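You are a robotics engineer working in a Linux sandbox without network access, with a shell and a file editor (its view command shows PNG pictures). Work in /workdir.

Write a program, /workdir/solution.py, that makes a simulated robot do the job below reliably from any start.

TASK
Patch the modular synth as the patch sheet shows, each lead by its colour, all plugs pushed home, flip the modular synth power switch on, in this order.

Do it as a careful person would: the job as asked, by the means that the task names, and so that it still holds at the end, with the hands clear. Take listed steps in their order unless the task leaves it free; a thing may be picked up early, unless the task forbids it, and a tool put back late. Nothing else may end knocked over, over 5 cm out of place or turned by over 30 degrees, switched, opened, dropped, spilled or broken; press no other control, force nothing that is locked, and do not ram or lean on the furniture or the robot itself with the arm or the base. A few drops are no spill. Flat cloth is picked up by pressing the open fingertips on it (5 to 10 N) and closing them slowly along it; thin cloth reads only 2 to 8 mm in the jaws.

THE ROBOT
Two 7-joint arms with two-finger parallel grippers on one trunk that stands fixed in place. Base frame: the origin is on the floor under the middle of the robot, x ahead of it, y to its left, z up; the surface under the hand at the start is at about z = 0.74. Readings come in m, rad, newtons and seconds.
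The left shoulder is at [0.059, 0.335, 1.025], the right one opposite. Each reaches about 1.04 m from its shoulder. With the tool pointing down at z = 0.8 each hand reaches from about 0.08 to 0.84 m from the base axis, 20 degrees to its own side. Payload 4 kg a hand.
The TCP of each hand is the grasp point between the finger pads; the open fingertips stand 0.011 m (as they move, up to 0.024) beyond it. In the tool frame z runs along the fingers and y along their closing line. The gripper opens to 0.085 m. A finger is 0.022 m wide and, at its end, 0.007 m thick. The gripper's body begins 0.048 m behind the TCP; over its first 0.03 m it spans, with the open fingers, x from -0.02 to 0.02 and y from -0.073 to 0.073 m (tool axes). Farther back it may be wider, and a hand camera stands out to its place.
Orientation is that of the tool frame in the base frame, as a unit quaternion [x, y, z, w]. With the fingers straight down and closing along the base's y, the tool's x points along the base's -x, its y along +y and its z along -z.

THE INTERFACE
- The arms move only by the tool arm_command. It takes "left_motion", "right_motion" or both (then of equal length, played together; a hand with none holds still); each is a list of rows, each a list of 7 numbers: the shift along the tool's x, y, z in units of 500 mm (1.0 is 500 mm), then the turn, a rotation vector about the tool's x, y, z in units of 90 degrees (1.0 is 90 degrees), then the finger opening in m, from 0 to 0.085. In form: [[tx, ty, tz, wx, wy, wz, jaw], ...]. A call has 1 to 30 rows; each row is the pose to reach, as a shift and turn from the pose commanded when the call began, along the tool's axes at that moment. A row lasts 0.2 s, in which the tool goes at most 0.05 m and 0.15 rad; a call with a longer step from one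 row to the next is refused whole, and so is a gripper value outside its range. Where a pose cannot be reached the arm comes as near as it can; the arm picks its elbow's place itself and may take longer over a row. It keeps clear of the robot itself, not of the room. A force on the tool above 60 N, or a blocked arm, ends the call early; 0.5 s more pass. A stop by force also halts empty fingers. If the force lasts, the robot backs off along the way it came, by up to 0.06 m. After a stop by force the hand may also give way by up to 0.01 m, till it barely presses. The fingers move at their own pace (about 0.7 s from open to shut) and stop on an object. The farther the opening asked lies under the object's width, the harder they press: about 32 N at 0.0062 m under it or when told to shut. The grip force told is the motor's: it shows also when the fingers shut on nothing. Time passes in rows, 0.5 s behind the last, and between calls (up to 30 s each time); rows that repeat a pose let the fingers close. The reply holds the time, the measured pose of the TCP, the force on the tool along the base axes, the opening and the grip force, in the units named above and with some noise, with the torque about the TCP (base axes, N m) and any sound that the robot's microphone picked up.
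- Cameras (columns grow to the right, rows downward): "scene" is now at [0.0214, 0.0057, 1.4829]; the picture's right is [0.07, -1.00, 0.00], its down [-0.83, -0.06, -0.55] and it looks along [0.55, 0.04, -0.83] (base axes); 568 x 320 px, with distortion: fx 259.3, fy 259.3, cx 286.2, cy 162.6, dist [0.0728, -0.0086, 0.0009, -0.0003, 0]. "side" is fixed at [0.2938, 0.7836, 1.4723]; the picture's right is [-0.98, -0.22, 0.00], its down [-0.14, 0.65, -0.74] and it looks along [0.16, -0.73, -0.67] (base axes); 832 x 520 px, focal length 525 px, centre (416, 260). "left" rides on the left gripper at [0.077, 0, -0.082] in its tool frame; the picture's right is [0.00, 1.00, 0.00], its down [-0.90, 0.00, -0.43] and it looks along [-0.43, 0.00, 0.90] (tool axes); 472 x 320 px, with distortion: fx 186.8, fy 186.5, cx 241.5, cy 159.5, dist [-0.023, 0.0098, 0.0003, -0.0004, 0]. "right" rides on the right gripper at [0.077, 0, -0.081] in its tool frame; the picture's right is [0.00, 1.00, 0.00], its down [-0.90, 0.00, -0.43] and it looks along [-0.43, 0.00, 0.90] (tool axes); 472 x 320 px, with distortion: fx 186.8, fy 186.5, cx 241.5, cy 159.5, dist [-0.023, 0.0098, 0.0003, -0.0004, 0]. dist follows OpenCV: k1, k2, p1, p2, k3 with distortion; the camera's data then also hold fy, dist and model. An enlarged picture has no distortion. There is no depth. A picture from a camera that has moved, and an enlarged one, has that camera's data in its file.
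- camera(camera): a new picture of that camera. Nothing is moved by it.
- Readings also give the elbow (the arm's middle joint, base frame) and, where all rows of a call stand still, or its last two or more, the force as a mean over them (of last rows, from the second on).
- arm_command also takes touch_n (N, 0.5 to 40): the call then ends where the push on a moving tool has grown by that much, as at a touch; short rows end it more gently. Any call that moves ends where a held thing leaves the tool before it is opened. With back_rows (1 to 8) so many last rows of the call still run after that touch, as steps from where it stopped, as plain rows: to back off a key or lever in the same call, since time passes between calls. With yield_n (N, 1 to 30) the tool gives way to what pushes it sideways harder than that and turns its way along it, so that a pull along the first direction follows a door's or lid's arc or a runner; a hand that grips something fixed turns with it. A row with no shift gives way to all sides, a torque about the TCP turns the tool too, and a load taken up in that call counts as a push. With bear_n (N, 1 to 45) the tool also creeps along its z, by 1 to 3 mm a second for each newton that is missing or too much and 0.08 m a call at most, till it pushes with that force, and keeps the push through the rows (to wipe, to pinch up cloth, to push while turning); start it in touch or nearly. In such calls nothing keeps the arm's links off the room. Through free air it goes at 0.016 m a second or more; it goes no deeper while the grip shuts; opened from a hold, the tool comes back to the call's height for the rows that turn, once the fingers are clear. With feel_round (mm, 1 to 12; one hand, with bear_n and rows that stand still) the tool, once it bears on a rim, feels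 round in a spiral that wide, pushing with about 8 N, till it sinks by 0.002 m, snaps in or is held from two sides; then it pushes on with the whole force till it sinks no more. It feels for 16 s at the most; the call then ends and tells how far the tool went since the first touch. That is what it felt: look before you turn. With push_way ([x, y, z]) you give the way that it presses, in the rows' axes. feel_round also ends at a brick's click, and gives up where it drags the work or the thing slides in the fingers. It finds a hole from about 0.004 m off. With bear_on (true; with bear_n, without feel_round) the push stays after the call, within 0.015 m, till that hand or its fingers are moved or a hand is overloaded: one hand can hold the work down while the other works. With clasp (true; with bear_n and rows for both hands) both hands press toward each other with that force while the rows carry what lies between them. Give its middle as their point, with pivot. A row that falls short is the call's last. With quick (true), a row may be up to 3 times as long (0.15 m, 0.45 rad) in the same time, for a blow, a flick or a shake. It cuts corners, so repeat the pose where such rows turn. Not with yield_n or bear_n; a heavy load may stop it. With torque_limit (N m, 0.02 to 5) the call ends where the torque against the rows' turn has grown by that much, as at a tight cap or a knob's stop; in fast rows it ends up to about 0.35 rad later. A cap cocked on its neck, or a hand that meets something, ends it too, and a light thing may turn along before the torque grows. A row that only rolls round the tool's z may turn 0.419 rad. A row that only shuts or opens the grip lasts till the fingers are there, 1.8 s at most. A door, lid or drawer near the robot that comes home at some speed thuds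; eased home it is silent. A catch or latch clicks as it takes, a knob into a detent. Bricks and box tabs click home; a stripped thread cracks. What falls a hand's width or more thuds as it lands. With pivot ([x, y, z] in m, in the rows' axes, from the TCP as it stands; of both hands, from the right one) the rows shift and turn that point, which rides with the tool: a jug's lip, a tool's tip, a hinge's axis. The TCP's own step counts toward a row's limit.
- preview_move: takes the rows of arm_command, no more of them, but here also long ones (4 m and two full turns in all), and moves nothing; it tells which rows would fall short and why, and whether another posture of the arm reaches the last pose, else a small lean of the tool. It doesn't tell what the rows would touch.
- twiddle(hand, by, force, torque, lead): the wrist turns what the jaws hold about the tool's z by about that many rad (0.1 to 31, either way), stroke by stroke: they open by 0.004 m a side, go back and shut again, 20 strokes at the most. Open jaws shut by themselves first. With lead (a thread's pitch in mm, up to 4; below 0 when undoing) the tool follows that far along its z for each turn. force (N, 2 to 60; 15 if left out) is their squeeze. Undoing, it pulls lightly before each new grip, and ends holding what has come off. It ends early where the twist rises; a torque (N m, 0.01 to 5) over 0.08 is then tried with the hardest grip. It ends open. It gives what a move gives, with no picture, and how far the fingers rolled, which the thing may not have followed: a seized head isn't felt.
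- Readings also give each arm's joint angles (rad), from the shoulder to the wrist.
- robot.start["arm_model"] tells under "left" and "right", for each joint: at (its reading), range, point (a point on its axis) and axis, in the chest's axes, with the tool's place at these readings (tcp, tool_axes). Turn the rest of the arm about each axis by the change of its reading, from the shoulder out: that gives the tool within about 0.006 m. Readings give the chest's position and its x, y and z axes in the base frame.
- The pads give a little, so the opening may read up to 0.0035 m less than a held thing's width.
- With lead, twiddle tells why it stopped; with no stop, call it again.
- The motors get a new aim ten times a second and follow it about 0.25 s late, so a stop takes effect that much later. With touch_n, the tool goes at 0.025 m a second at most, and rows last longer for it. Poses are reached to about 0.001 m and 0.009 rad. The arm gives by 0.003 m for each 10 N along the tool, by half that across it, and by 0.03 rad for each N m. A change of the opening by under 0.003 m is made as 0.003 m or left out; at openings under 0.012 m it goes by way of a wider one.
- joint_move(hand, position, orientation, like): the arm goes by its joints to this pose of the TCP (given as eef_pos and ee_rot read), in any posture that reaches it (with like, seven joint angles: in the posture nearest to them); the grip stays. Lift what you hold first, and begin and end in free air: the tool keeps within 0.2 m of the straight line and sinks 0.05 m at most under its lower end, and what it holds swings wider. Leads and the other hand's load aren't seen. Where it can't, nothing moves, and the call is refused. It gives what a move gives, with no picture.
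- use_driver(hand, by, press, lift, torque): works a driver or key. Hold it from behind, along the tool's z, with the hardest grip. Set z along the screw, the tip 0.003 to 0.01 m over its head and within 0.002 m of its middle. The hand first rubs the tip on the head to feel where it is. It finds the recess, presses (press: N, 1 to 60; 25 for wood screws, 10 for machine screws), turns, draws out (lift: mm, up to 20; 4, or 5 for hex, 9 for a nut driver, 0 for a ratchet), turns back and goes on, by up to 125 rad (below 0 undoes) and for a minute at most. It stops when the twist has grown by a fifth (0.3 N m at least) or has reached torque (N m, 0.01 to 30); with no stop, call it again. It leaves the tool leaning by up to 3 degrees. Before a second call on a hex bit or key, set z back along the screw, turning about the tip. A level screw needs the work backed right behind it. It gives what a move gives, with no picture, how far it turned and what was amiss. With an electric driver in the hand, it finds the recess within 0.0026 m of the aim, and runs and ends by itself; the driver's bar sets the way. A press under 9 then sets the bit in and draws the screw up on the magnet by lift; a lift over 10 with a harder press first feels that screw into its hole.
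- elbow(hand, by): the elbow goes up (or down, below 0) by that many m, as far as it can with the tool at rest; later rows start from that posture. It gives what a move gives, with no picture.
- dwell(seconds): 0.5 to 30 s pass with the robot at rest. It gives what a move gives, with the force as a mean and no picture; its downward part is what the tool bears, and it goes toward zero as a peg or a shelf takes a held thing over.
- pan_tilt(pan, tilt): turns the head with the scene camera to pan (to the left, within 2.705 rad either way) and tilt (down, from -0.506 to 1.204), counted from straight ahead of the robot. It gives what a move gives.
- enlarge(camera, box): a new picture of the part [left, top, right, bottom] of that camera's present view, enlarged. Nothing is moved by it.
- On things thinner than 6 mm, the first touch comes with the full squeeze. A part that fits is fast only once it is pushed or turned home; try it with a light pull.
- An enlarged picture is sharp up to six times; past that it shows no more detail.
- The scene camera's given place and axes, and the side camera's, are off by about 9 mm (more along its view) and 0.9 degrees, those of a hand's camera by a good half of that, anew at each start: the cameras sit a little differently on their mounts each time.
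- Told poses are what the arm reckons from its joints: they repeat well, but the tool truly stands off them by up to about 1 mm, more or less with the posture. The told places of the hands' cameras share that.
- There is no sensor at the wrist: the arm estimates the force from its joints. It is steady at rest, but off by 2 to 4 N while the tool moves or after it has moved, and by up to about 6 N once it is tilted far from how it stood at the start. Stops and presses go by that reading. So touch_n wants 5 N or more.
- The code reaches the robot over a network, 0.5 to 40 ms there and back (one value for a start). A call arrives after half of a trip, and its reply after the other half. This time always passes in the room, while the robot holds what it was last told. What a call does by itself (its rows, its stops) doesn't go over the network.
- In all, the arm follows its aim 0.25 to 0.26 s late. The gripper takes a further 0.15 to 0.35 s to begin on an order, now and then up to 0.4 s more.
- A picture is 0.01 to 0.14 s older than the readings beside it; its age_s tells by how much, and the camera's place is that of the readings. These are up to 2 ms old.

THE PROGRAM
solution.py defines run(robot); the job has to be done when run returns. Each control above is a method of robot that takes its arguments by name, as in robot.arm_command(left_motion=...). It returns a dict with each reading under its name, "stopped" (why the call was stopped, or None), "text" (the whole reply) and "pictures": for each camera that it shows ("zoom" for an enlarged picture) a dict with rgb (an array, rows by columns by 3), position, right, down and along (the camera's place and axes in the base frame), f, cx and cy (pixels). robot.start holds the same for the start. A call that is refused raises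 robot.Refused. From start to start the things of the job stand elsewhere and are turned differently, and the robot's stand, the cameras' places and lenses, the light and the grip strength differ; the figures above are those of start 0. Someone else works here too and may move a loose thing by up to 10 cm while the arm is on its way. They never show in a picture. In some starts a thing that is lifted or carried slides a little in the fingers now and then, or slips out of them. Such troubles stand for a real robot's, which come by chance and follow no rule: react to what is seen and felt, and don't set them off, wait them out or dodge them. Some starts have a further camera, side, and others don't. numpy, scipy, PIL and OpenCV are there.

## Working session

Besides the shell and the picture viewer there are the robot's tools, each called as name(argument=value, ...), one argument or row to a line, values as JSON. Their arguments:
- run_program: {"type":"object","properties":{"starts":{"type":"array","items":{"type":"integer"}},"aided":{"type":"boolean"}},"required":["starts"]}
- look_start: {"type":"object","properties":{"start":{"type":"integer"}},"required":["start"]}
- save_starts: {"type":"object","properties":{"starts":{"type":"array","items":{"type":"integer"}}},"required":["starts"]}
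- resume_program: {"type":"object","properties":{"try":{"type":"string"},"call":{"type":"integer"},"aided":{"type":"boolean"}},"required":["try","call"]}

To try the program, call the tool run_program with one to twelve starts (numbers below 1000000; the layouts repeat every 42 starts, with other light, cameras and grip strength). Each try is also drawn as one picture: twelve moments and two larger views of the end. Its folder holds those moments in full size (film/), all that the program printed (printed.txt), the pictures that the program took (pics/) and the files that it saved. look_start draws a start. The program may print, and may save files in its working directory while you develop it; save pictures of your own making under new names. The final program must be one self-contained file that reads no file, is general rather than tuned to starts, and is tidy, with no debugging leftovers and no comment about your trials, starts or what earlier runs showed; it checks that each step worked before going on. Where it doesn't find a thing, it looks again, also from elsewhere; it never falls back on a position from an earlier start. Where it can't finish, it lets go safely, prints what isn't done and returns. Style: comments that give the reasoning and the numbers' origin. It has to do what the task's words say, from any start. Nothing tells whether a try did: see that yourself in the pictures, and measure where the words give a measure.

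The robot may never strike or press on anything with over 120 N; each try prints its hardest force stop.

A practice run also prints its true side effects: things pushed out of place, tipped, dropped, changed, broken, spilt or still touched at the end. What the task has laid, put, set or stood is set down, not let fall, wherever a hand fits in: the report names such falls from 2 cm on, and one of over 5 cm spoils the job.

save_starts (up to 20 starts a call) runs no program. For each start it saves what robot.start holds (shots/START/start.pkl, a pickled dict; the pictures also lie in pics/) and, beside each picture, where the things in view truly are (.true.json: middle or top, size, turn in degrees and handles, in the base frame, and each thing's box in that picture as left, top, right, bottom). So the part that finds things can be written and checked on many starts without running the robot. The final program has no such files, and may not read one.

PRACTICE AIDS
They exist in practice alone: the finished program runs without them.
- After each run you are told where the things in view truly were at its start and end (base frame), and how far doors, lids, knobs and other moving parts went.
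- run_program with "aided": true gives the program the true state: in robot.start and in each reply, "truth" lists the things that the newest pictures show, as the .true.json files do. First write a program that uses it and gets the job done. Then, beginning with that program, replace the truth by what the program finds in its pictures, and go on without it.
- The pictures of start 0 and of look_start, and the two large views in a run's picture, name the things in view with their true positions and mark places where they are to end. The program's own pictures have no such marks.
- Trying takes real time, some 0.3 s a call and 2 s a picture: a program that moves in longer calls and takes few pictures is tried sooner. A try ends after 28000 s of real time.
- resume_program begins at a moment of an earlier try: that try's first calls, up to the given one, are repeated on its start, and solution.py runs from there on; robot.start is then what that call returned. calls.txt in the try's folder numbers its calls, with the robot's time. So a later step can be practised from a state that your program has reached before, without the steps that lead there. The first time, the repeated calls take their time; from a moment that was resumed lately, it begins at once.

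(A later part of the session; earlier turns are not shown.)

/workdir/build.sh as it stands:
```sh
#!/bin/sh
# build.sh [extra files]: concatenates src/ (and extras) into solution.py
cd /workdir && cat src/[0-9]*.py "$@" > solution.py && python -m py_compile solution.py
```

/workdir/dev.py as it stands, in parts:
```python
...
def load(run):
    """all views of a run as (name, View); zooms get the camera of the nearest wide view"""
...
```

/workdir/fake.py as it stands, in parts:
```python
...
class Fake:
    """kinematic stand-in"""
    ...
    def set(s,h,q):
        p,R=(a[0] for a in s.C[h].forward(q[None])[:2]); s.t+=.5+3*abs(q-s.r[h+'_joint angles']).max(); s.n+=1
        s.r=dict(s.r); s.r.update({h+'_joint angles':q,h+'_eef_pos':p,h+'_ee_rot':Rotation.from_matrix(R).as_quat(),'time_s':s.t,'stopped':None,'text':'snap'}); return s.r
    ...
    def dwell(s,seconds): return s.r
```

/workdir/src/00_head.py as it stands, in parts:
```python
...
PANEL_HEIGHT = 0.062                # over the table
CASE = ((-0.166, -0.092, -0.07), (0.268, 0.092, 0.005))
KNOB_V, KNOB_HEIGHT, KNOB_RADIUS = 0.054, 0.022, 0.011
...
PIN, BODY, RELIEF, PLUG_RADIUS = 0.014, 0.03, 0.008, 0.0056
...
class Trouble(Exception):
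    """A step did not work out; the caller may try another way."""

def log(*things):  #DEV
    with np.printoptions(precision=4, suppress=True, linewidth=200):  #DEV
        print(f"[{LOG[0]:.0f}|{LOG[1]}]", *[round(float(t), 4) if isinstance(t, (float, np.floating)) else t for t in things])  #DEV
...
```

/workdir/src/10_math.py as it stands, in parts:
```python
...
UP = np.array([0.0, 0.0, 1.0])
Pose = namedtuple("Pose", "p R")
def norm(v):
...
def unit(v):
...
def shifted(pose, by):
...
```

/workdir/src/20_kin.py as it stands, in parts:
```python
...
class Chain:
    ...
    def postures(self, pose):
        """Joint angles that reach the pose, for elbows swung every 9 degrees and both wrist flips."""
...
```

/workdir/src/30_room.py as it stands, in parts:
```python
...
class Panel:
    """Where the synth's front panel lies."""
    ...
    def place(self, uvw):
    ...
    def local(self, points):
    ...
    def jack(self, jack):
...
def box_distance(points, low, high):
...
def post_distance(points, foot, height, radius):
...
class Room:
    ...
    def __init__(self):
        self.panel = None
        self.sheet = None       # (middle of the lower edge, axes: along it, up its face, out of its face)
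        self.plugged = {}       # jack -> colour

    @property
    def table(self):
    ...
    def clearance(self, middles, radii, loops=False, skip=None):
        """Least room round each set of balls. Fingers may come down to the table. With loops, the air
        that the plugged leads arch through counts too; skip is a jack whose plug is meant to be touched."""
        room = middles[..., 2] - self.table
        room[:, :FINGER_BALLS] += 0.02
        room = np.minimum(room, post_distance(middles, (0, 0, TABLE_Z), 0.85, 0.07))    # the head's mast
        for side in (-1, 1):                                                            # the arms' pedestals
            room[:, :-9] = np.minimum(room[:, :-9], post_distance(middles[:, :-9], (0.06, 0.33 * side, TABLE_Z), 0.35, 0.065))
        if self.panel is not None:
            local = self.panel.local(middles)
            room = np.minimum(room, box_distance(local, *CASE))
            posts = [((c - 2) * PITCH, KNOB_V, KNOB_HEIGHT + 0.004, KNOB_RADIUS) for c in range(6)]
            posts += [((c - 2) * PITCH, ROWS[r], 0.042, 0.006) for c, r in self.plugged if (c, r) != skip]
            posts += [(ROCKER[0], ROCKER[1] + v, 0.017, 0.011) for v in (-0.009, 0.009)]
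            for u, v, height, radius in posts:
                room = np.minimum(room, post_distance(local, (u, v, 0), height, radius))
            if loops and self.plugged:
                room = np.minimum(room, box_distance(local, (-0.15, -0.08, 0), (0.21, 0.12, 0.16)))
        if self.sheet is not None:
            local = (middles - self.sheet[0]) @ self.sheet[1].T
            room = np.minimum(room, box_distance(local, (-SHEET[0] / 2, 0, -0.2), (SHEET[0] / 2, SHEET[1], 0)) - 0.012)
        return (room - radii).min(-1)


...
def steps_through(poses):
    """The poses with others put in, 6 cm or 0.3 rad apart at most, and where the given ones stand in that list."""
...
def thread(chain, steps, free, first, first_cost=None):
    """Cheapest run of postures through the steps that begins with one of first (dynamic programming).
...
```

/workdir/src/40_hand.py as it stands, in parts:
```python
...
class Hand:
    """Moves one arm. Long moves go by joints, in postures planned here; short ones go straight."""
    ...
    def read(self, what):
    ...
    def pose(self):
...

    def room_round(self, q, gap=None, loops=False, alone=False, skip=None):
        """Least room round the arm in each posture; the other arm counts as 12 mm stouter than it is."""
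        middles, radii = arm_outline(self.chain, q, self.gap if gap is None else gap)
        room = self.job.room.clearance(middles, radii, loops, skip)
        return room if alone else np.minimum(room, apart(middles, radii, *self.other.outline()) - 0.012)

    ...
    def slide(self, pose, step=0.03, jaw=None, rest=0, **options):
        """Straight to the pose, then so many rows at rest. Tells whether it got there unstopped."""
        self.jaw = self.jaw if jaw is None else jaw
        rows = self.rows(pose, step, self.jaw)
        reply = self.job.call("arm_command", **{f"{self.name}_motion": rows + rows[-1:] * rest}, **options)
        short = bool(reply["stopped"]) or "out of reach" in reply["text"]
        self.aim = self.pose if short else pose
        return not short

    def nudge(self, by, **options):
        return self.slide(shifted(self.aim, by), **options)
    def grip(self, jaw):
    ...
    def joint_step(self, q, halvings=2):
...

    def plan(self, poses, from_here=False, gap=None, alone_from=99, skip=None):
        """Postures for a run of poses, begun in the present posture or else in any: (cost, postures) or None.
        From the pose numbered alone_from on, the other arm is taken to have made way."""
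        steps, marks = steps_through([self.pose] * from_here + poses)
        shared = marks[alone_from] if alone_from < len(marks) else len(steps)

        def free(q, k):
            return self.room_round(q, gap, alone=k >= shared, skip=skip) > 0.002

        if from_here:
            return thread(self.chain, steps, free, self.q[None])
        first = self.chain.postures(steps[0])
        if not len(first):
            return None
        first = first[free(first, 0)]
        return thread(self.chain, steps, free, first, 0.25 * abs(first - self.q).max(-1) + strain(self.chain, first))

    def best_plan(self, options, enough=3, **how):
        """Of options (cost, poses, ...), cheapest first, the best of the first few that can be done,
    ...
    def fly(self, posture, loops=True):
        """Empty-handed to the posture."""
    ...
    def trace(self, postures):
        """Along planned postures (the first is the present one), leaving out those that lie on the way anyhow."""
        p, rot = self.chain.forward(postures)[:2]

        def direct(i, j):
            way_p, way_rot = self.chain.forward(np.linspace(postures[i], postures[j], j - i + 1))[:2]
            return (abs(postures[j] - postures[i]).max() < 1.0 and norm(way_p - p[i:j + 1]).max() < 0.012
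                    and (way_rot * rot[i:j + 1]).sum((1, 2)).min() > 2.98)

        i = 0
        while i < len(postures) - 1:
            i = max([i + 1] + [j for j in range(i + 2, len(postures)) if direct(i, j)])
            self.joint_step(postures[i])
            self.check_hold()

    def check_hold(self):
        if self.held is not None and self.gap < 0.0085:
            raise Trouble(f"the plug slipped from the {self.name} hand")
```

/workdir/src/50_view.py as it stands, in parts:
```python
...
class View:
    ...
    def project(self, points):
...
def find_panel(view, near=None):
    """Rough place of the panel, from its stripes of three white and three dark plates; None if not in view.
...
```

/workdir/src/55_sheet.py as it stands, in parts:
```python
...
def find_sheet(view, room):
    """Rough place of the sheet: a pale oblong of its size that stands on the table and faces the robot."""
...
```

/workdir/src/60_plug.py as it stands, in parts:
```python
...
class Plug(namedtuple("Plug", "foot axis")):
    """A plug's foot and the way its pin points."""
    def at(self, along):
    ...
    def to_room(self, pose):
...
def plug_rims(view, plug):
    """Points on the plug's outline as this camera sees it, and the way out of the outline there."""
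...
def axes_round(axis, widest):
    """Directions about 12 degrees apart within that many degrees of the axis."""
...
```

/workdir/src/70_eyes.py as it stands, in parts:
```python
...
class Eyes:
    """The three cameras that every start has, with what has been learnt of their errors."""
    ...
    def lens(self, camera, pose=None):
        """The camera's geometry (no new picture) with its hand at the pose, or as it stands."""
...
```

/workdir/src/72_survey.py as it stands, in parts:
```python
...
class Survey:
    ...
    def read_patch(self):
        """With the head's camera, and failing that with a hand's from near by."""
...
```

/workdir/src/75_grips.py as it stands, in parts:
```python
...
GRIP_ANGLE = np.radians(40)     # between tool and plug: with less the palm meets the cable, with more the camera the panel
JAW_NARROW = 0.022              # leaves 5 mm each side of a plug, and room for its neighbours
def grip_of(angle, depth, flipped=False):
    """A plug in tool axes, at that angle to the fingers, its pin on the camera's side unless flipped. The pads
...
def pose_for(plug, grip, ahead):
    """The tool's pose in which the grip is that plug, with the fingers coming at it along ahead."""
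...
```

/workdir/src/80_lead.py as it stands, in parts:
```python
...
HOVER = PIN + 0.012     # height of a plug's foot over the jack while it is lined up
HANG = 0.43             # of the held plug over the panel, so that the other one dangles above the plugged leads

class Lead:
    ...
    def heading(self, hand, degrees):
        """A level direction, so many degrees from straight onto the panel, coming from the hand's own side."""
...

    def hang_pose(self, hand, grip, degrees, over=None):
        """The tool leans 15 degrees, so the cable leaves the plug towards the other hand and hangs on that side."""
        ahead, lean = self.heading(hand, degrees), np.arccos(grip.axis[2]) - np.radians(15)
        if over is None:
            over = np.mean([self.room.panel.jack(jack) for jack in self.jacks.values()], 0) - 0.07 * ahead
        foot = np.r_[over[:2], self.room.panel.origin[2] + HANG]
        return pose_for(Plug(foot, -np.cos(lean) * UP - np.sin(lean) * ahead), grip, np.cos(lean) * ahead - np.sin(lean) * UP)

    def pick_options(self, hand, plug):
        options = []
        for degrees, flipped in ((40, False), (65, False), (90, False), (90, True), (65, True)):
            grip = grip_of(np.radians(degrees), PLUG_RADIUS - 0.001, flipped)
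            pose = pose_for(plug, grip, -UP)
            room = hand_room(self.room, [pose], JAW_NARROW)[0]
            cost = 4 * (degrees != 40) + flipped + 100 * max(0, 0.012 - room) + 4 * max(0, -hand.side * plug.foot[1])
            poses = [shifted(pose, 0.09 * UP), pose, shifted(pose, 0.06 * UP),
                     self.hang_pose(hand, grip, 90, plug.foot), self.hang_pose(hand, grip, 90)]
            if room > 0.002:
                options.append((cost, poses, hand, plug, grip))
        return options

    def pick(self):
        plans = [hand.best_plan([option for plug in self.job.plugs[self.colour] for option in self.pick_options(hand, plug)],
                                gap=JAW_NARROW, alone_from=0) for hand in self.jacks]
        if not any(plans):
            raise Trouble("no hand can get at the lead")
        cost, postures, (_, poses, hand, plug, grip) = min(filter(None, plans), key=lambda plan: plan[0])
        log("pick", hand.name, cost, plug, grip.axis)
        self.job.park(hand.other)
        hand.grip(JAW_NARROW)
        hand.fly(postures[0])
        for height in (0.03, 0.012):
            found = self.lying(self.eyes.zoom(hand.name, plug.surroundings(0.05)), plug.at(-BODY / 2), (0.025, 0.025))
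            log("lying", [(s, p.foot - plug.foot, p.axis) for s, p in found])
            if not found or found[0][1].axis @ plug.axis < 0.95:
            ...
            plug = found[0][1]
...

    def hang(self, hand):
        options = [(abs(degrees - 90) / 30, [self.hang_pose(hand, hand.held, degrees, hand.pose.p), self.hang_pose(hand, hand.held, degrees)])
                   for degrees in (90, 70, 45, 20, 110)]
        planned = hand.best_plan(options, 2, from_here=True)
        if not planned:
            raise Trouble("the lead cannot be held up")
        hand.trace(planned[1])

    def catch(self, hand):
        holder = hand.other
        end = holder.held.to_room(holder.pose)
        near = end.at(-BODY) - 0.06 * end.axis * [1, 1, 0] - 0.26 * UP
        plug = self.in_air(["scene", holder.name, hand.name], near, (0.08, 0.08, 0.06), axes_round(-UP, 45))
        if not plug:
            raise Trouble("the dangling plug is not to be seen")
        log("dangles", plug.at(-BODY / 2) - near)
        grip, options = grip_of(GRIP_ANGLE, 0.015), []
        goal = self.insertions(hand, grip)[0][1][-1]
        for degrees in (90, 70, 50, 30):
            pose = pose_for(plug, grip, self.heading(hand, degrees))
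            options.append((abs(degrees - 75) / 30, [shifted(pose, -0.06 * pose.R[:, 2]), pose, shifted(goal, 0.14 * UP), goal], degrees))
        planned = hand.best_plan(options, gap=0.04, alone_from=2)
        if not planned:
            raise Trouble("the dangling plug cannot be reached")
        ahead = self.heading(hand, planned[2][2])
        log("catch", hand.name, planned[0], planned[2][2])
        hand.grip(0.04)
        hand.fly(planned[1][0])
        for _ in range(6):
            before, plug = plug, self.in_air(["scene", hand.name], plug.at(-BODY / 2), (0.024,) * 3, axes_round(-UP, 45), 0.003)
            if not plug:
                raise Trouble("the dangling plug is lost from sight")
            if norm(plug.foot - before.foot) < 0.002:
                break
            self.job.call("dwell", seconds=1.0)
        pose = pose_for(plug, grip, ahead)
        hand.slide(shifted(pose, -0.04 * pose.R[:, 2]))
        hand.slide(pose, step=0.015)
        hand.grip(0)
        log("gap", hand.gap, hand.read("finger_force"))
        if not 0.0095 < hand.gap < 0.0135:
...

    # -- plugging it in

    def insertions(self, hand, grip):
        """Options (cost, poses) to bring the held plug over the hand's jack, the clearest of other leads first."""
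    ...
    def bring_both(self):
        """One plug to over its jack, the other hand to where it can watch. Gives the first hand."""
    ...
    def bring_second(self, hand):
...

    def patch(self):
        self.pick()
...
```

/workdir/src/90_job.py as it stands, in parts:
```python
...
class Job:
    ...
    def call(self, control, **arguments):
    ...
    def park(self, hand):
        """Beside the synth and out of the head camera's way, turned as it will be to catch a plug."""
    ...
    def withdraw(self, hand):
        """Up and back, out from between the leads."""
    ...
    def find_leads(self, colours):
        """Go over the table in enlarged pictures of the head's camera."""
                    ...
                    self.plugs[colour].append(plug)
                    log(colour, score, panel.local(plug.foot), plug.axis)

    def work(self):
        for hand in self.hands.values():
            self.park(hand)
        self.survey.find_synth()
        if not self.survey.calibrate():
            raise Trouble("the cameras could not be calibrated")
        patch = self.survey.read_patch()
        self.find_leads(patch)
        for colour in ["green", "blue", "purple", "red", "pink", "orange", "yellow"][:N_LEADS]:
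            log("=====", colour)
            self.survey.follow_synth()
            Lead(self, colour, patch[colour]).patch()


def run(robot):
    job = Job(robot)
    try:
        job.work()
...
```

```bash
cd /workdir && python - <<'E'
p='src/80_lead.py'; s=open(p).read()
s=s.replace("HANG = 0.43 ","HANG = 0.4  ")
a=s.index("    def hang_pose("); b=s.index("    def pick_options")
s=s[:a]+'''    def hang_poses(self, hand, grip, degrees, start):
        """Up from start till the lead hangs free, then across to over its jacks, as far as the arms reach at that
        height. The tool leans 30 degrees, so the cable leaves the plug towards the other hand and hangs there."""
        ahead, lean = self.heading(hand, degrees), np.arccos(grip.axis[2]) - np.radians(30)
        over = np.mean([self.room.panel.jack(jack) for jack in self.jacks.values()], 0) - 0.06 * ahead
        poses = []
        for (x, y, _), farthest in ((start, 0.6), (over, 0.53)):
            foot = np.array([min(x, farthest), np.clip(y, -0.45, 0.45), self.room.panel.origin[2] + HANG])
            plug = Plug(foot, -np.cos(lean) * UP - np.sin(lean) * ahead)
            poses.append(pose_for(plug, grip, np.cos(lean) * ahead - np.sin(lean) * UP))
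        return poses

'''+s[b:]
s=s.replace('''shifted(pose, 0.06 * UP),
                     self.hang_pose(hand, grip, 90, plug.foot), self.hang_pose(hand, grip, 90)]''','''shifted(pose, 0.06 * UP), *self.hang_poses(hand, grip, 55, plug.foot)]''')
s=s.replace('''        options = [(abs(degrees - 90) / 30, [self.hang_pose(hand, hand.held, degrees, hand.pose.p), self.hang_pose(hand, hand.held, degrees)])
                   for degrees in (90, 70, 45, 20, 110)]''','''        options = [(abs(degrees - 55) / 30, self.hang_poses(hand, hand.held, degrees, hand.pose.p)) for degrees in (55, 75, 35, 15, 95)]''')
open(p,'w').write(s)
E
cat > t13.py <<'E'
from fake import *
import io,contextlib
PATCH=dict(green=[(1,0),(3,0)],blue=[(1,1),(2,0)],purple=[(3,1),(4,0)],red=[(2,2),(4,1)],pink=[(4,2),(5,0)],orange=[(3,2),(5,1)],yellow=[(0,2),(1,2)])
def layout(n):
    F=Fake(n); j=Job(F); v=j.eyes.lenses['scene']; P=j.room.panel=find_panel(v); j.room.sheet=find_sheet(v,j.room)
    T={}
    for f in glob.glob(f'shots/{n}/pics/*.true.json'):
        for t in json.load(open(f))['things']:
            if t['name'].endswith(' plug'): T.setdefault(t['name'].split()[0],set()).add(tuple(t['centre']))
    for c in PATCH:
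        pts=np.array(sorted(T.get(c,[])))
        if len(pts)!=2: pts=P.place({'pink':[[-.38,.19,0],[-.03,.16,0]],'orange':[[.02,.17,0],[.37,.15,0]],'purple':[[-.38,.15,0],[-.03,.19,0]],'yellow':[[-.44,-.15,0],[-.1,-.15,0]],'green':[[-.42,-.11,0],[-.08,-.12,0]]}.get(c,[[0,-.13,0],[.35,-.13,0]]))
        pts[:,2]=j.room.table+PLUG_RADIUS; a=unit(pts[0]-pts[1]); j.plugs[c]=[Plug(pts[0]+.008*a,a),Plug(pts[1]-.008*a,-a)]
    return F,j
class L(Lead):
    def lying(s,view,near,half,count=1): return [(1,min(s.job.plugs[s.colour],key=lambda p:norm(p.foot-near)))]
    def in_air(s,cameras,near,half,axes,step=0): return Plug(near-.015*UP,-UP)
    def check_grip(s,h): pass
    def insert(s,hand):
        hand.nudge(-.026*UP); hand.grip(JAW_NARROW); hand.held=None; s.room.plugged[s.jacks[hand]]=s.colour; hand.nudge(-.07*hand.aim.R[:,2])
Eyes.zoom=lambda *a:None
for n in map(int,sys.argv[2:]):
    F,j=layout(n); t0=time.time(); out=io.StringIO(); res=[]
    with contextlib.redirect_stdout(out):
        for h in j.hands.values(): j.park(h)
        for c in PATCH:
            try: L(j,c,PATCH[c]).patch()
            except Trouble as e:
                res.append(f'{c}: {e}')
                for h in j.hands.values():
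                    h.held=None; j.room.plugged.update({k:c for k in PATCH[c]})
                    F.set(h.name,np.array(F.start[h.name+'_joint angles'])); j.reading=F.r; h.aim=h.pose
    txt=out.getvalue()
    if sys.argv[1]=='v': print('\n'.join(l for l in txt.split('\n') if l.split()[1:2] and l.split()[1] in('pick','catch','bring','second') or 'short' in l))
    print(n,j.room.panel.origin[:2].round(2),'sim',round(F.t),'calls',F.n,'cpu',round(time.time()-t0),'short',txt.count('short'),res)
E
python t13.py v 0
```

```text
[21|0] pick left 2.0687 Plug(foot=array([0.4292, 0.3799, 0.7456]), axis=array([ 0.1438,  0.9896, -0.    ])) [0.6428 0.     0.766 ]
[40|0] catch right 1.014 70
[46|0] bring left 0.0 [ 0.5373 -0.8434  0.    ] [ 0.042 -0.135  0.09 ] [('left', 9), ('right', 6)]
[59|0] second right 0.8625 [0.4617 0.887  0.    ] [-0.042 -0.105  0.09 ]
[71|0] pick right 2.5901 Plug(foot=array([ 0.3524, -0.39  ,  0.7456]), axis=array([ 0.0547, -0.9985, -0.    ])) [0.6428 0.     0.766 ]
[99|0] pick left 2.2186 Plug(foot=array([0.7167, 0.0062, 0.7456]), axis=array([ 0.2121, -0.9773, -0.    ])) [0.6428 0.     0.766 ]
[156|0] catch right 0.8669 70
[161|0] bring right 0.0 [0.4617 0.887  0.    ] [ 0.016 -0.135  0.09 ] [('left', 8), ('right', 6)]
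[174|0] second left 2.2339 [ 0.887  -0.4617  0.    ] [ 0.158 -0.135  0.09 ]
[192|0] pick right 5.4733 Plug(foot=array([ 0.3883, -0.397 ,  0.7456]), axis=array([ 0.0317, -0.9995, -0.    ])) [1. 0. 0.]
[214|0] catch left 1.8806 70
[228|0] bring left 0.6667 [ 0.887  -0.4617  0.    ] [ 0.1   -0.135  0.09 ] [('right', 8), ('left', 7)]
[242|0] pick left 2.6472 Plug(foot=array([0.6817, 0.346 , 0.7456]), axis=array([0.0419, 0.9991, 0.    ])) [0.6428 0.     0.766 ]
[294|0] catch right 0.8107 70
[299|0] bring right 0.0 [0.4617 0.887  0.    ] [ 0.074 -0.135  0.09 ] [('left', 8), ('right', 6)]
[311|0] second left 1.2311 [ 0.887  -0.4617  0.    ] [ 0.216 -0.135  0.09 ]
[323|0] pick right 2.6435 Plug(foot=array([ 0.674 , -0.421 ,  0.7456]), axis=array([-0.0134, -0.9999, -0.    ])) [0.6428 0.     0.766 ]
[351|0] catch left 1.3642 70
[357|0] bring right 0.539 [0.4617 0.887  0.    ] [ 0.074 -0.105  0.09 ] [('right', 9), ('left', 5)]
[368|0] second left 3.3408 [0.999  0.0436 0.    ] [ 0.158 -0.135  0.09 ]
[384|0] pick left 2.4319 Plug(foot=array([0.3543, 0.418 , 0.7456]), axis=array([ 0.0374,  0.9993, -0.    ])) [0.6428 0.     0.766 ]
[408|0] catch right 1.6331 70
[416|0] bring left 0.0 [ 0.5373 -0.8434  0.    ] [-0.016 -0.135  0.09 ] [('left', 4), ('right', 5), ('left', 6)]
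[430|0] second right 4.0581 [0.999  0.0436 0.    ] [-0.158 -0.135  0.09 ]
0 [ 0.51 -0.05] sim 451 calls 265 cpu 10 short 0 ['blue: the dangling plug cannot be reached', 'red: the second plug cannot be brought to its jack']
```

```bash
cd /workdir && ./build.sh
```

```text
(no output)
```

run_program(
  starts=[0],
)

```text
start 0: the program ran to its end; ended at 113 s after 70 calls; force stops 0; side effects: ms green a is still touched; ms green lead is still touched; picture: runs/016_start0/film.png
truly, at the start (base frame, m): yellow patch lead middle [0.348, 0.236, 0.743]; yellow plug middle [0.354, 0.41, 0.746], turned -7.0 degrees; yellow plug middle [0.341, 0.063, 0.746], turned -7.0 degrees; blue patch lead middle [0.343, -0.208, 0.743]; blue plug middle [0.333, -0.035, 0.746], turned -1.0 degrees; blue plug middle [0.352, -0.382, 0.746], turned -1.0 degrees; green patch lead middle [0.404, 0.2, 0.743]; green plug middle [0.428, 0.372, 0.746], turned -13.0 degrees; green plug middle [0.378, 0.028, 0.746], turned -12.0 degrees; red patch lead middle [0.383, -0.216, 0.743]; red plug middle [0.377, -0.042, 0.746], turned -2.0 degrees; red plug middle [0.388, -0.389, 0.746], turned -2.0 degrees; purple patch lead middle [0.678, 0.185, 0.743]; purple plug middle [0.641, 0.355, 0.746], turned 4.0 degrees; purple plug middle [0.715, 0.014, 0.746], turned 8.0 degrees; orange patch lead middle [0.674, -0.24, 0.743]
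truly, at the end (base frame, m): yellow patch lead middle [0.348, 0.236, 0.743]; yellow plug middle [0.354, 0.41, 0.746], turned -7.0 degrees; yellow plug middle [0.341, 0.063, 0.746], turned -7.0 degrees; blue patch lead middle [0.343, -0.208, 0.743]; blue plug middle [0.333, -0.035, 0.746], turned -1.0 degrees; blue plug middle [0.352, -0.382, 0.746], turned -1.0 degrees; green patch lead middle [0.474, -0.037, 1.139]; green plug middle [0.477, 0.0, 1.209], turned -54.0 degrees; green plug middle [0.446, -0.04, 0.97], turned -82.0 degrees; red patch lead middle [0.383, -0.216, 0.743]; red plug middle [0.377, -0.042, 0.746], turned -2.0 degrees; red plug middle [0.388, -0.389, 0.746], turned -2.0 degrees; purple patch lead middle [0.678, 0.185, 0.743]; purple plug middle [0.641, 0.355, 0.746], turned 4.0 degrees; purple plug middle [0.715, 0.014, 0.746], turned 8.0 degrees; orange patch lead middle [0.674, -0.24, 0.743]
[68|0] calibrated [ 0.4995 -0.0477  0.801 ] 0.0185 0.9326 0.9946 {'left': array([ -5.1535,  -2.3633,  -6.5033,   3.5046,  -1.2883, -11.3754]), 'right': array([-3.1476, -0.4654,  5.9418, -0.3528,  4.1745, -7.4071]), 'scene': array([ 1.1102,  7.9545, 11.0924,  3.6288, -0.4084, 12.669 ])}
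[68|0] yellow 1.1974 [-0.1049 -0.1572 -0.0564] [ 0.0054 -1.     -0.0013]
[68|0] yellow 1.1942 [-0.4676 -0.1401 -0.0564] [0.0541 0.9985 0.0003]
[68|0] green 1.2 [-0.4275 -0.0651 -0.0564] [ 0.1401  0.9901 -0.0005]
[68|0] green 1.2 [-0.0701 -0.1221 -0.0564] [-0.1283 -0.9917 -0.0003]
[68|0] blue 1.1898 [ 0.339  -0.1529 -0.0564] [ 0.073  -0.9973  0.0007]
[68|0] blue 1.0042 [-0.0221 -0.1676 -0.0564] [-0.0508  0.9987  0.0011]
[68|0] red 1.1967 [-0.0159 -0.1233 -0.0564] [-0.0245  0.9997 -0.001 ]
[68|0] red 1.1906 [ 0.3476 -0.1174 -0.0564] [ 0.0396 -0.9992 -0.0008]
[68|0] purple 1.2 [-0.4077  0.1462 -0.0564] [-0.1303  0.9915 -0.0002]
[68|0] purple 1.1948 [-0.0514  0.2203 -0.0564] [ 0.2448 -0.9696  0.0008]
[68|0] orange 1.1994 [ 0.377   0.1603 -0.0564] [-0.0475 -0.9989  0.    ]
[68|0] orange 1.1967 [ 0.0134  0.1833 -0.0564] [ 0.0614  0.9981 -0.0011]
[68|0] pink 1.1999 [-0.0313  0.1449 -0.0564] [ 0.0524 -0.9986  0.0005]
[68|0] pink 1.1996 [-0.3863  0.2243 -0.0564] [ 0.2914  0.9566 -0.001 ]
[68|0] ===== green
[68|0] synth [-0. -0.  0.] 1.0
[68|0] pick left 2.094 Plug(foot=array([0.4265, 0.3785, 0.7446]), axis=array([ 0.1401,  0.9901, -0.0005])) [0.6428 0.     0.766 ]
[80|0] lying [(np.float64(1.2), array([0.0026, 0.0023, 0.    ]), array([ 0.1424,  0.9898, -0.0014]))]
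[81|0] lying [(np.float64(1.2), array([-0.0005,  0.    ,  0.    ]), array([ 0.1332,  0.9911, -0.0035]))]
[83|0] touch [ 0.0002  0.0002 -0.0004] stopped in row 1 (left hand): the force on the tool changed by as much as was asked; the commanded pose now lies on the row's line, as far along as the tool got [1.3 1.2 0. ]
[86|0] gap 0.0112 31.3
[98|0] in_air 0.9135 [0.5035 0.006  0.9592] [ 0.0716  0.3861 -0.9197] [16, 11, 32] 0.0015
[98|1] dangles [0.0173 0.0123 0.0027]
[98|1] catch right 1.5556 70
[113|1] in_air none 2 []
not done: the dangling plug is lost from sight
```

```bash
cd /workdir && ls runs/016_start0; tail -22 runs/016_start0/calls.txt | tr '\n' ';'; python mt.py v/a.png 4 0.75 $(ls runs/016_start0/pics/*.png | tail -9 | head -8)
```

```text
calls.txt
film
film.png
fit001.jpg
pics
printed.txt
solution.py
49 81.8 s arm_command;50 83.2 s arm_command;51 83.9 s arm_command;52 85.6 s arm_command;53 87.0 s arm_command;54 89.2 s joint_move;55 91.3 s joint_move;56 92.7 s joint_move;57 93.9 s joint_move;58 95.5 s joint_move;59 98.0 s joint_move;60 98.0 s enlarge;61 98.1 s enlarge;62 98.1 s enlarge;63 101.0 s arm_command;64 104.8 s joint_move;65 108.8 s joint_move;66 112.6 s joint_move;67 112.6 s enlarge;68 112.6 s enlarge;69 112.7 s camera;70 112.8 s enlarge;
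```

View /workdir/v/a.png

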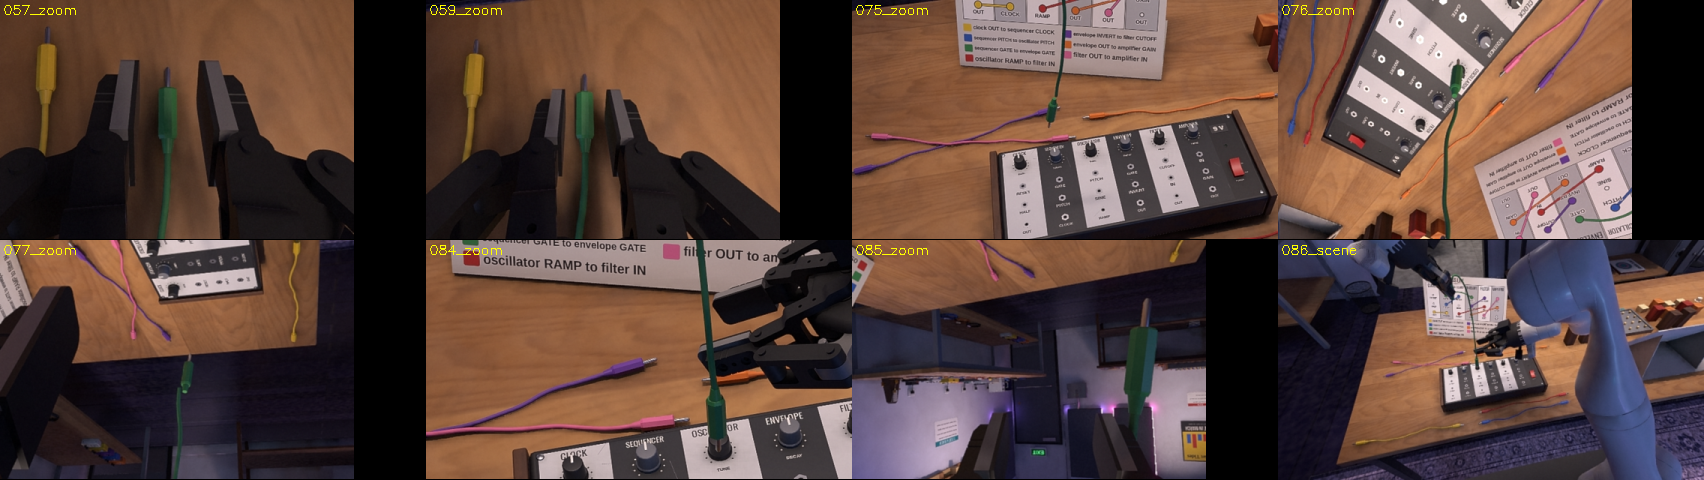

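```bash
cd /workdir && cat > solution.py <<'E'
import numpy as np,cv2,time
def run(robot):
    print([k for k in robot.start])
    for rep in range(7):
        o=[]
        for k in range(8):
            r=robot.enlarge(camera='scene',box=[190,100,380,207]); im=r['pictures']['zoom']['rgb'].astype(float)
            m=((im[...,1]>1.35*im[...,0])&(im[...,1]>1.15*im[...,2])&(im[...,1]>30)).astype(np.uint8); m[:70]=0
            m=cv2.morphologyEx(m,cv2.MORPH_OPEN,np.ones((7,7),np.uint8)); y,x=np.nonzero(m)
            o.append((round(r.get('time_s',0),2),int(x.mean()),int(y.mean())) if len(x) else None); time.sleep(.1)
        print(o); robot.dwell(seconds=4)
E
```

```text
(no output)
```

resume_program(
  try="runs/016_start0",
  call=59,
)

```text
start 0: the program ran to its end; ended at 137 s after 63 calls; force stops 0; side effects: ms green a is still touched; picture: runs/017_start0/film.png
truly, at the start (base frame, m): yellow patch lead middle [0.348, 0.236, 0.743]; yellow plug middle [0.354, 0.41, 0.746], turned -7.0 degrees; yellow plug middle [0.341, 0.063, 0.746], turned -7.0 degrees; blue patch lead middle [0.343, -0.208, 0.743]; blue plug middle [0.333, -0.035, 0.746], turned -1.0 degrees; blue plug middle [0.352, -0.382, 0.746], turned -1.0 degrees; green patch lead middle [0.404, 0.2, 0.743]; green plug middle [0.428, 0.372, 0.746], turned -13.0 degrees; green plug middle [0.378, 0.028, 0.746], turned -12.0 degrees; red patch lead middle [0.383, -0.216, 0.743]; red plug middle [0.377, -0.042, 0.746], turned -2.0 degrees; red plug middle [0.388, -0.389, 0.746], turned -2.0 degrees; purple patch lead middle [0.678, 0.185, 0.743]; purple plug middle [0.641, 0.355, 0.746], turned 4.0 degrees; purple plug middle [0.715, 0.014, 0.746], turned 8.0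 degrees; orange patch lead middle [0.674, -0.24, 0.743]
truly, at the end (base frame, m): yellow patch lead middle [0.348, 0.236, 0.743]; yellow plug middle [0.354, 0.41, 0.746], turned -7.0 degrees; yellow plug middle [0.341, 0.063, 0.746], turned -7.0 degrees; blue patch lead middle [0.343, -0.208, 0.743]; blue plug middle [0.333, -0.035, 0.746], turned -1.0 degrees; blue plug middle [0.352, -0.382, 0.746], turned -1.0 degrees; green patch lead middle [0.501, -0.044, 1.141]; green plug middle [0.477, 0.0, 1.209], turned -54.0 degrees; green plug middle [0.509, -0.057, 0.971], turned -72.0 degrees; red patch lead middle [0.383, -0.216, 0.743]; red plug middle [0.377, -0.042, 0.746], turned -2.0 degrees; red plug middle [0.388, -0.389, 0.746], turned -2.0 degrees; purple patch lead middle [0.678, 0.185, 0.743]; purple plug middle [0.641, 0.355, 0.746], turned 4.0 degrees; purple plug middle [0.715, 0.014, 0.746], turned 8.0 degrees; orange patch lead middle [0.674, -0.24, 0.743]
['stopped', 'text', 'time_s', 'left_eef_pos', 'left_ee_rot', 'left_ft_force', 'left_ft_torque', 'left_finger_gap', 'left_finger_force', 'left_joint angles', 'left_elbow', 'right_eef_pos', 'right_ee_rot', 'right_ft_force', 'right_ft_torque', 'right_finger_gap', 'right_finger_force', 'right_joint angles', 'right_elbow', 'chest position', 'chest axes', 'head pan, tilt', 'pictures', 'arm_model']
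[(0, 166, 149), (0, 201, 115), (0, 246, 98), (0, 273, 90), (0, 282, 94), (0, 263, 121), (0, 223, 146), (0, 194, 152)]
[(0, 233, 118), (0, 233, 118), (0, 232, 119), (0, 232, 119), (0, 231, 120), (0, 231, 120), (0, 231, 120), (0, 231, 121)]
[(0, 230, 121), (0, 230, 121), (0, 230, 121), (0, 230, 122), (0, 230, 121), (0, 230, 121), (0, 230, 121), (0, 230, 121)]
[(0, 230, 121), (0, 230, 122), (0, 230, 121), (0, 230, 121), (0, 230, 121), (0, 230, 121), (0, 230, 121), (0, 230, 121)]
[(0, 230, 121), (0, 230, 121), (0, 230, 121), (0, 230, 121), (0, 230, 121), (0, 230, 121), (0, 230, 121), (0, 230, 121)]
[(0, 230, 121), (0, 230, 121), (0, 230, 121), (0, 230, 121), (0, 230, 121), (0, 230, 121), (0, 230, 121), (0, 230, 122)]
[(0, 230, 121), (0, 230, 121), (0, 230, 121), (0, 230, 121), (0, 230, 121), (0, 230, 121), (0, 230, 121), (0, 230, 121)]
```

```bash
cd /workdir && cat > t14.py <<'E'
import sys; sys.argv=['','q']
exec(open('t13.py').read())
def why(hand,poses,from_here,**k):
    steps,marks=steps_through([hand.pose]*from_here+poses)
    free=lambda q,i: hand.room_round(q,k.get('gap'),alone=i>=(marks[k['alone_from']] if k.get('alone_from',99)<len(marks) else 99))>.002
    first=hand.q[None] if from_here else hand.chain.postures(steps[0])
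    if not from_here: first=first[free(first,0)] if len(first) else first
    for n in range(2,len(steps)+1):
        if not thread(hand.chain,steps[:n],free,first):
            q=hand.chain.postures(steps[n-1]); prev=thread(hand.chain,steps[:n-1],free,first) if n>2 else None
            return f'dies at {n-1} of {marks}: p {steps[n-1].p.round(2)} ik {len(q)} free {free(q,n-1).sum() if len(q) else 0} first {len(first)} prev {prev and prev[1][-1].round(1)}'
    return 'ok'
old=Hand.best_plan
def bp(s,options,enough=3,**how):
    r=old(s,options,enough,**how)
    if not r and options:
        for o in sorted(options,key=lambda o:o[0])[:5]: print(s.name,round(o[0],1),why(s,o[1],how.get('from_here',False),**{k:v for k,v in how.items() if k!='from_here'}))
    return r
Hand.best_plan=bp
F,j=layout(0)
for h in j.hands.values(): j.park(h)
for c in ['green','blue']:
    try: L(j,c,PATCH[c]).patch()
    except Trouble as e: print(c,e)
E
python t14.py | grep -v -e gap -e lying -e touch | cut -c1-200
```

```text
right 1.5 dies at 10 of [0, 2, 3, 13, 22]: p [0.42 0.36 1.11] ik 0 free 0 first 58 prev [-2.  -0.9 -2.4  0.5  2.2 -1.4 -0.8]
right 5.5 dies at 10 of [0, 2, 4, 14, 23]: p [0.43 0.37 1.07] ik 0 free 0 first 50 prev [ 1.2  1.1  1.   0.3 -0.9  1.5  1.8]
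right 5.5 dies at 1 of [0, 2, 4, 14, 23]: p [0.43 0.36 0.81] ik 0 free 0 first 0 prev None
right 6.5 dies at 1 of [0, 2, 4, 14, 23]: p [0.43 0.36 0.81] ik 0 free 0 first 0 prev None
right 6.5 dies at 10 of [0, 2, 4, 14, 23]: p [0.43 0.37 1.07] ik 0 free 0 first 50 prev [ 1.2  1.1  1.   0.3 -0.9  1.5 -1.3]
[21|0] pick left 2.0687 Plug(foot=array([0.4292, 0.3799, 0.7456]), axis=array([ 0.1438,  0.9896, -0.    ])) [0.6428 0.     0.766 ]
[40|0] dangles [0. 0. 0.]
[40|0] catch right 1.014 70
[46|0] bring left 0.0 [ 0.5373 -0.8434  0.    ] [ 0.042 -0.135  0.09 ] [('left', 9), ('right', 6)]
[59|0] second right 0.8625 [0.4617 0.887  0.    ] [-0.042 -0.105  0.09 ]
[71|0] pick right 2.5901 Plug(foot=array([ 0.3524, -0.39  ,  0.7456]), axis=array([ 0.0547, -0.9985, -0.    ])) [0.6428 0.     0.766 ]
[99|0] dangles [0. 0. 0.]
left 0.2 dies at 6 of [0, 1, 3, 6]: p [0.48 0.01 0.84] ik 75 free 0 first 56 prev [ 1.2  0.8  1.2  2.2  1.3 -1.1  2.1]
left 0.5 dies at 6 of [0, 1, 3, 6]: p [0.48 0.01 0.84] ik 75 free 0 first 66 prev [-2.  -0.8 -1.9  2.1  1.4 -1.1  2. ]
left 0.8 dies at 6 of [0, 1, 3, 6]: p [0.48 0.01 0.84] ik 75 free 0 first 55 prev [-0.4  1.1 -1.4  2.1  1.8  0.7  2.1]
left 1.5 dies at 6 of [0, 1, 3, 6]: p [0.48 0.01 0.84] ik 75 free 0 first 36 prev [-0.4  1.1 -1.4  2.1  1.8  0.7  2.1]
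blue the dangling plug cannot be reached
```

```bash
cd /workdir && python - <<'E'
p='src/00_head.py'; s=open(p).read()
s=s.replace("CASE = ((-0.166, -0.092, -0.07), (0.268, 0.092, 0.005))","CASE = [((-0.166, -0.089, -0.07), (0.268, 0.089, 0.0)),     # the box and its two wooden cheeks\n        ((-0.166, -0.092, -0.07), (-0.151, 0.092, 0.005)), ((0.253, -0.092, -0.07), (0.268, 0.092, 0.005))]")
open(p,'w').write(s)

p='src/30_room.py'; s=open(p).read()
s=s.replace("            room = np.minimum(room, box_distance(local, *CASE))\n","            room = np.min([room, *(box_distance(local, *box) for box in CASE)], 0)\n")
s=s.replace("        self.plugged = {}       # jack -> colour\n","        self.plugged = {}       # jack -> colour\n        self.dangling = None    # the tip of a plug that hangs from a hand\n")
s=s.replace("        if self.sheet is not None:\n","        if loops and self.dangling is not None:\n            room = np.minimum(room, post_distance(middles, self.dangling, 0.3, 0.012))\n        if self.sheet is not None:\n")
s=s.replace("that the plugged leads arch through counts too;","that leads arch or hang through counts too;")
open(p,'w').write(s)

p='src/40_hand.py'; s=open(p).read()
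s=s.replace("def room_round(self, q, gap=None, loops=False","def room_round(self, q, loops=False").replace("self.gap if gap is None else gap)","max(self.gap, JAW_NARROW))")
s=s.replace("from_here=False, gap=None, alone_from","from_here=False, alone_from").replace("self.room_round(q, gap, alone","self.room_round(q, alone")
s=s.replace("if self.held is not None and self.gap < 0.0085:\n","if self.held is not None and self.gap < 0.002:\n            self.held = None\n")
s=s.replace('''        self.aim = self.pose if short else pose
        return not short''','''        self.aim = self.pose if short else pose
        if self.jaw == 0:
            self.check_hold()
        return not short''')
s=s.replace('''            self.joint_step(postures[i])
            self.check_hold()''','''            self.joint_step(postures[i])
            self.check_hold()
            self.other.check_hold()''')
open(p,'w').write(s)

p='src/80_lead.py'; s=open(p).read()
s=s.replace("gap=JAW_NARROW, alone_from=0)","alone_from=0)")
a=s.index("    def hang(self, hand):"); b=s.index("    # -- plugging it in")
s=s[:a]+'''    def hang(self, hand):
        options = [(abs(degrees - 55) / 30, self.hang_poses(hand, hand.held, degrees, hand.pose.p)) for degrees in (55, 75, 35, 15, 95)]
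        planned = hand.best_plan(options, 2, from_here=True)
        if not planned:
            raise Trouble("the lead cannot be held up")
        hand.trace(planned[1])

    def settled(self, cameras, near, half, step):
        """The dangling plug, once two looks find it in the same place; its swing dies in about 5 s."""
        plug = None
        for _ in range(6):
            before, plug = plug, self.in_air(cameras, near, half, axes_round(-UP, 40), step)
            if plug and before and norm(plug.foot - before.foot) < 0.0025:
                return plug
            self.job.call("dwell", seconds=0.6 if plug and not before else 2.0)
        raise Trouble("the dangling plug is not to be seen at rest")

    def catch(self, hand):
        holder = hand.other
        end = holder.held.to_room(holder.pose)
        near = end.at(-BODY) + 0.055 * unit(holder.pose.R[:, 2] * [1, 1, 0]) - 0.26 * UP
        self.job.call("dwell", seconds=3.5)
        plug = self.in_air(["scene", holder.name, hand.name], near, (0.09, 0.09, 0.06), axes_round(-UP, 40))
        if not plug:
            raise Trouble("the dangling plug is not to be seen")
        log("dangles", plug.at(-BODY / 2) - near)
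        grip, options = grip_of(GRIP_ANGLE, 0.015), []
        for degrees, (cost, onward, _) in itertools.product((75, 55, 95, 30), self.insertions(hand, grip)[:3]):
            ahead = self.heading(hand, degrees)
            pose = pose_for(plug, grip, ahead)
            options.append((cost + abs(degrees - 75) / 30, [shifted(pose, -0.07 * pose.R[:, 2]), pose, *onward], ahead))
        planned = hand.best_plan(options, alone_from=2)
        if not planned:
            raise Trouble("the dangling plug cannot be reached")
        ahead = planned[2][2]
        log("catch", hand.name, planned[0], ahead)
        self.room.dangling = plug.at(PIN)
        try:
            hand.fly(planned[1][0])
        finally:
            self.room.dangling = None
        hand.grip(0.036)
        pose = pose_for(self.settled(["scene", hand.name], plug.at(-BODY / 2), (0.03,) * 3, 0.003), grip, ahead)
        hand.slide(shifted(pose, -0.04 * pose.R[:, 2]))
        hand.slide(pose, step=0.015)
        hand.grip(0)
        log("gap", hand.gap, hand.read("finger_force"))
        if not 0.0095 < hand.gap < 0.0135:
            raise Trouble("the fingers missed the dangling plug")
        hand.held = grip

'''+s[b:]
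a=s.index("    def patch(self):")
s=s[:a]+'''    def step(self):
        hands = list(self.jacks)
        holding = [hand for hand in hands if hand.held is not None]
        to_go = [hand for hand in hands if self.jacks[hand] not in self.room.plugged]
        if len(to_go) == 1:
            self.bring_second(to_go[0])
            checkpoint(self.job, "insert2")  #DEV
            self.insert(to_go[0])
        elif not holding:
            self.pick()
        elif len(holding) == 1:
            self.hang(holding[0])
            self.catch(holding[0].other)
        else:
            for hand in hands:
                self.check_grip(hand)
            first = self.bring_both()
            checkpoint(self.job, "insert1")  #DEV
            self.insert(first)

    def patch(self):
        while not all(jack in self.room.plugged for jack in self.jacks.values()):
            checkpoint(self.job, self.colour)  #DEV
            self.step()
        for hand in self.jacks:
            self.job.withdraw(hand)


'''
open(p,'w').write(s)

p='src/90_job.py'; s=open(p).read()
s=s.replace('''    def work(self):
        for hand in self.hands.values():
            self.park(hand)
''','''    def prepare(self):
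        for hand in self.hands.values():
            hand.grip(JAW_NARROW)
            self.park(hand)
''')
s=s.replace('''        patch = self.survey.read_patch()
        self.find_leads(patch)
''','''        self.patch = self.survey.read_patch()
        self.find_leads(self.patch)

    def work(self):
        if not restore(self):  #DEV
          self.prepare()
        patch = self.patch
''')
s=s.replace('''            log("=====", colour)
''','''            if all(jack in self.room.plugged for jack in patch[colour]):
                continue
            log("=====", colour)
''')
s=s.replace("    job = Job(robot)\n","    robot = Counted(robot)  #DEV\n    job = Job(robot)\n")
s=s.replace("                    log(colour, score, panel.local(plug.foot), plug.axis)\n","")
open(p,'w').write(s)

p='src/00_head.py'; s=open(p).read()
s=s[:s.index("def log(*things)")]
open(p,'w').write(s)
E
cat > src/05_dev.py <<'E'
import pickle, base64, zlib
LOG = [0, 0, 0]
N_LEADS = 7
STATE = None
def log(*things):
    with np.printoptions(precision=4, suppress=True, linewidth=200):
        print(f"[{LOG[0]:.0f}s c{LOG[2]} f{LOG[1]}]", *[round(float(t), 4) if isinstance(t, (float, np.floating)) else t for t in things])
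def shot(views, plug):
    LOG[1] += 1
    ims = []
    for v in views:
        im = v.rgb[..., ::-1].copy()
        for p in v.project(np.vstack([plug_rims(v, plug)[0], plug.at(PIN)])):
            cv2.circle(im, tuple(np.clip(np.round(p * 16), -9e4, 9e4).astype(int).tolist()), 14, (255, 255, 255), -1, cv2.LINE_AA, 4)
        ims.append(im)
    cv2.imwrite(f"fit{LOG[1]:03d}.jpg", np.hstack(ims))
class Counted:
    def __init__(s, robot):
        s.r, s.Refused, s.start = robot, robot.Refused, dict(robot.start)
        if STATE:
            s.state = pickle.loads(zlib.decompress(base64.b64decode(STATE)))
            LOG[2] = s.state["call"]
            s.start = dict(s.state["reading"], arm_model=robot.start["arm_model"], pictures={
                k: dict(v, rgb=np.zeros((v["size"][1], v["size"][0], 3), np.uint8)) for k, v in s.state["lenses"].items()})
    def __getattr__(s, name):
        def f(**k):
            out = getattr(s.r, name)(**k)
            LOG[2] += 1
            return out
        return f
def checkpoint(job, name):
    L = {}
    for k in job.eyes.lenses:
        v = job.eyes.lens(k)
        L[k] = dict(position=v.told.p, right=v.told.R[:, 0], down=v.told.R[:, 1], along=v.told.R[:, 2], f=v.f[0], fy=v.f[1],
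                    cx=v.middle[0] + .5, cy=v.middle[1] + .5, dist=v.dist, size=v.size)
    st = dict(call=LOG[2], lenses=L, reading={k: v for k, v in job.reading.items() if k not in ("pictures", "truth")},
              mounts=job.eyes.mounts, whites=job.eyes.whites, panel=(job.room.panel.origin, job.room.panel.yaw), sheet=job.room.sheet,
              plugged=job.room.plugged, patch=job.patch, plugs={c: [tuple(p) for p in ps] for c, ps in job.plugs.items()},
              hands={n: (tuple(h.aim), h.jaw, h.held and tuple(h.held)) for n, h in job.hands.items()})
    pickle.dump(st, open(f"state{LOG[2]:04d}_{name}.pkl", "wb"))
def restore(job):
    if not STATE:
        return False
    st = job.robot.state
    job.eyes.mounts, job.eyes.whites, job.patch = st["mounts"], st["whites"], st["patch"]
    job.room.panel, job.room.sheet, job.room.plugged = Panel(*st["panel"]), st["sheet"], st["plugged"]
    job.plugs = {c: [Plug(*p) for p in ps] for c, ps in st["plugs"].items()}
    for n, (aim, jaw, held) in st["hands"].items():
        h = job.hands[n]
        h.aim, h.jaw, h.held = Pose(*aim), jaw, held and Plug(*held)
    return True


E
cat > resume.sh <<'E'
#!/bin/sh
# resume.sh RUN CALL [extra.py]: builds solution.py with the state saved at that call
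cd /workdir; f=$(ls runs/$1/state$(printf %04d $2)_*.pkl | tail -1); shift; shift
./build.sh "$@"; python -c "import zlib,base64;print('STATE = '+repr(base64.b64encode(zlib.compress(open('$f','rb').read()))))" >> solution.py; echo $f
E
chmod +x resume.sh
sed -i 's/^Eyes.zoom=lambda \*a:None/Eyes.zoom=lambda *a:None\nimport dev; dev.checkpoint=lambda *a:None/; s/l.split()\[1:2\] and l.split()\[1\]/l.split()[3:4] and l.split()[3]/' t13.py
./build.sh; echo 'N_LEADS=2' >> solution.py; python t13.py q 0
```

```text
0 [ 0.51 -0.05] sim 488 calls 291 cpu 13 short 0 ['red: the second plug cannot be brought to its jack']
```

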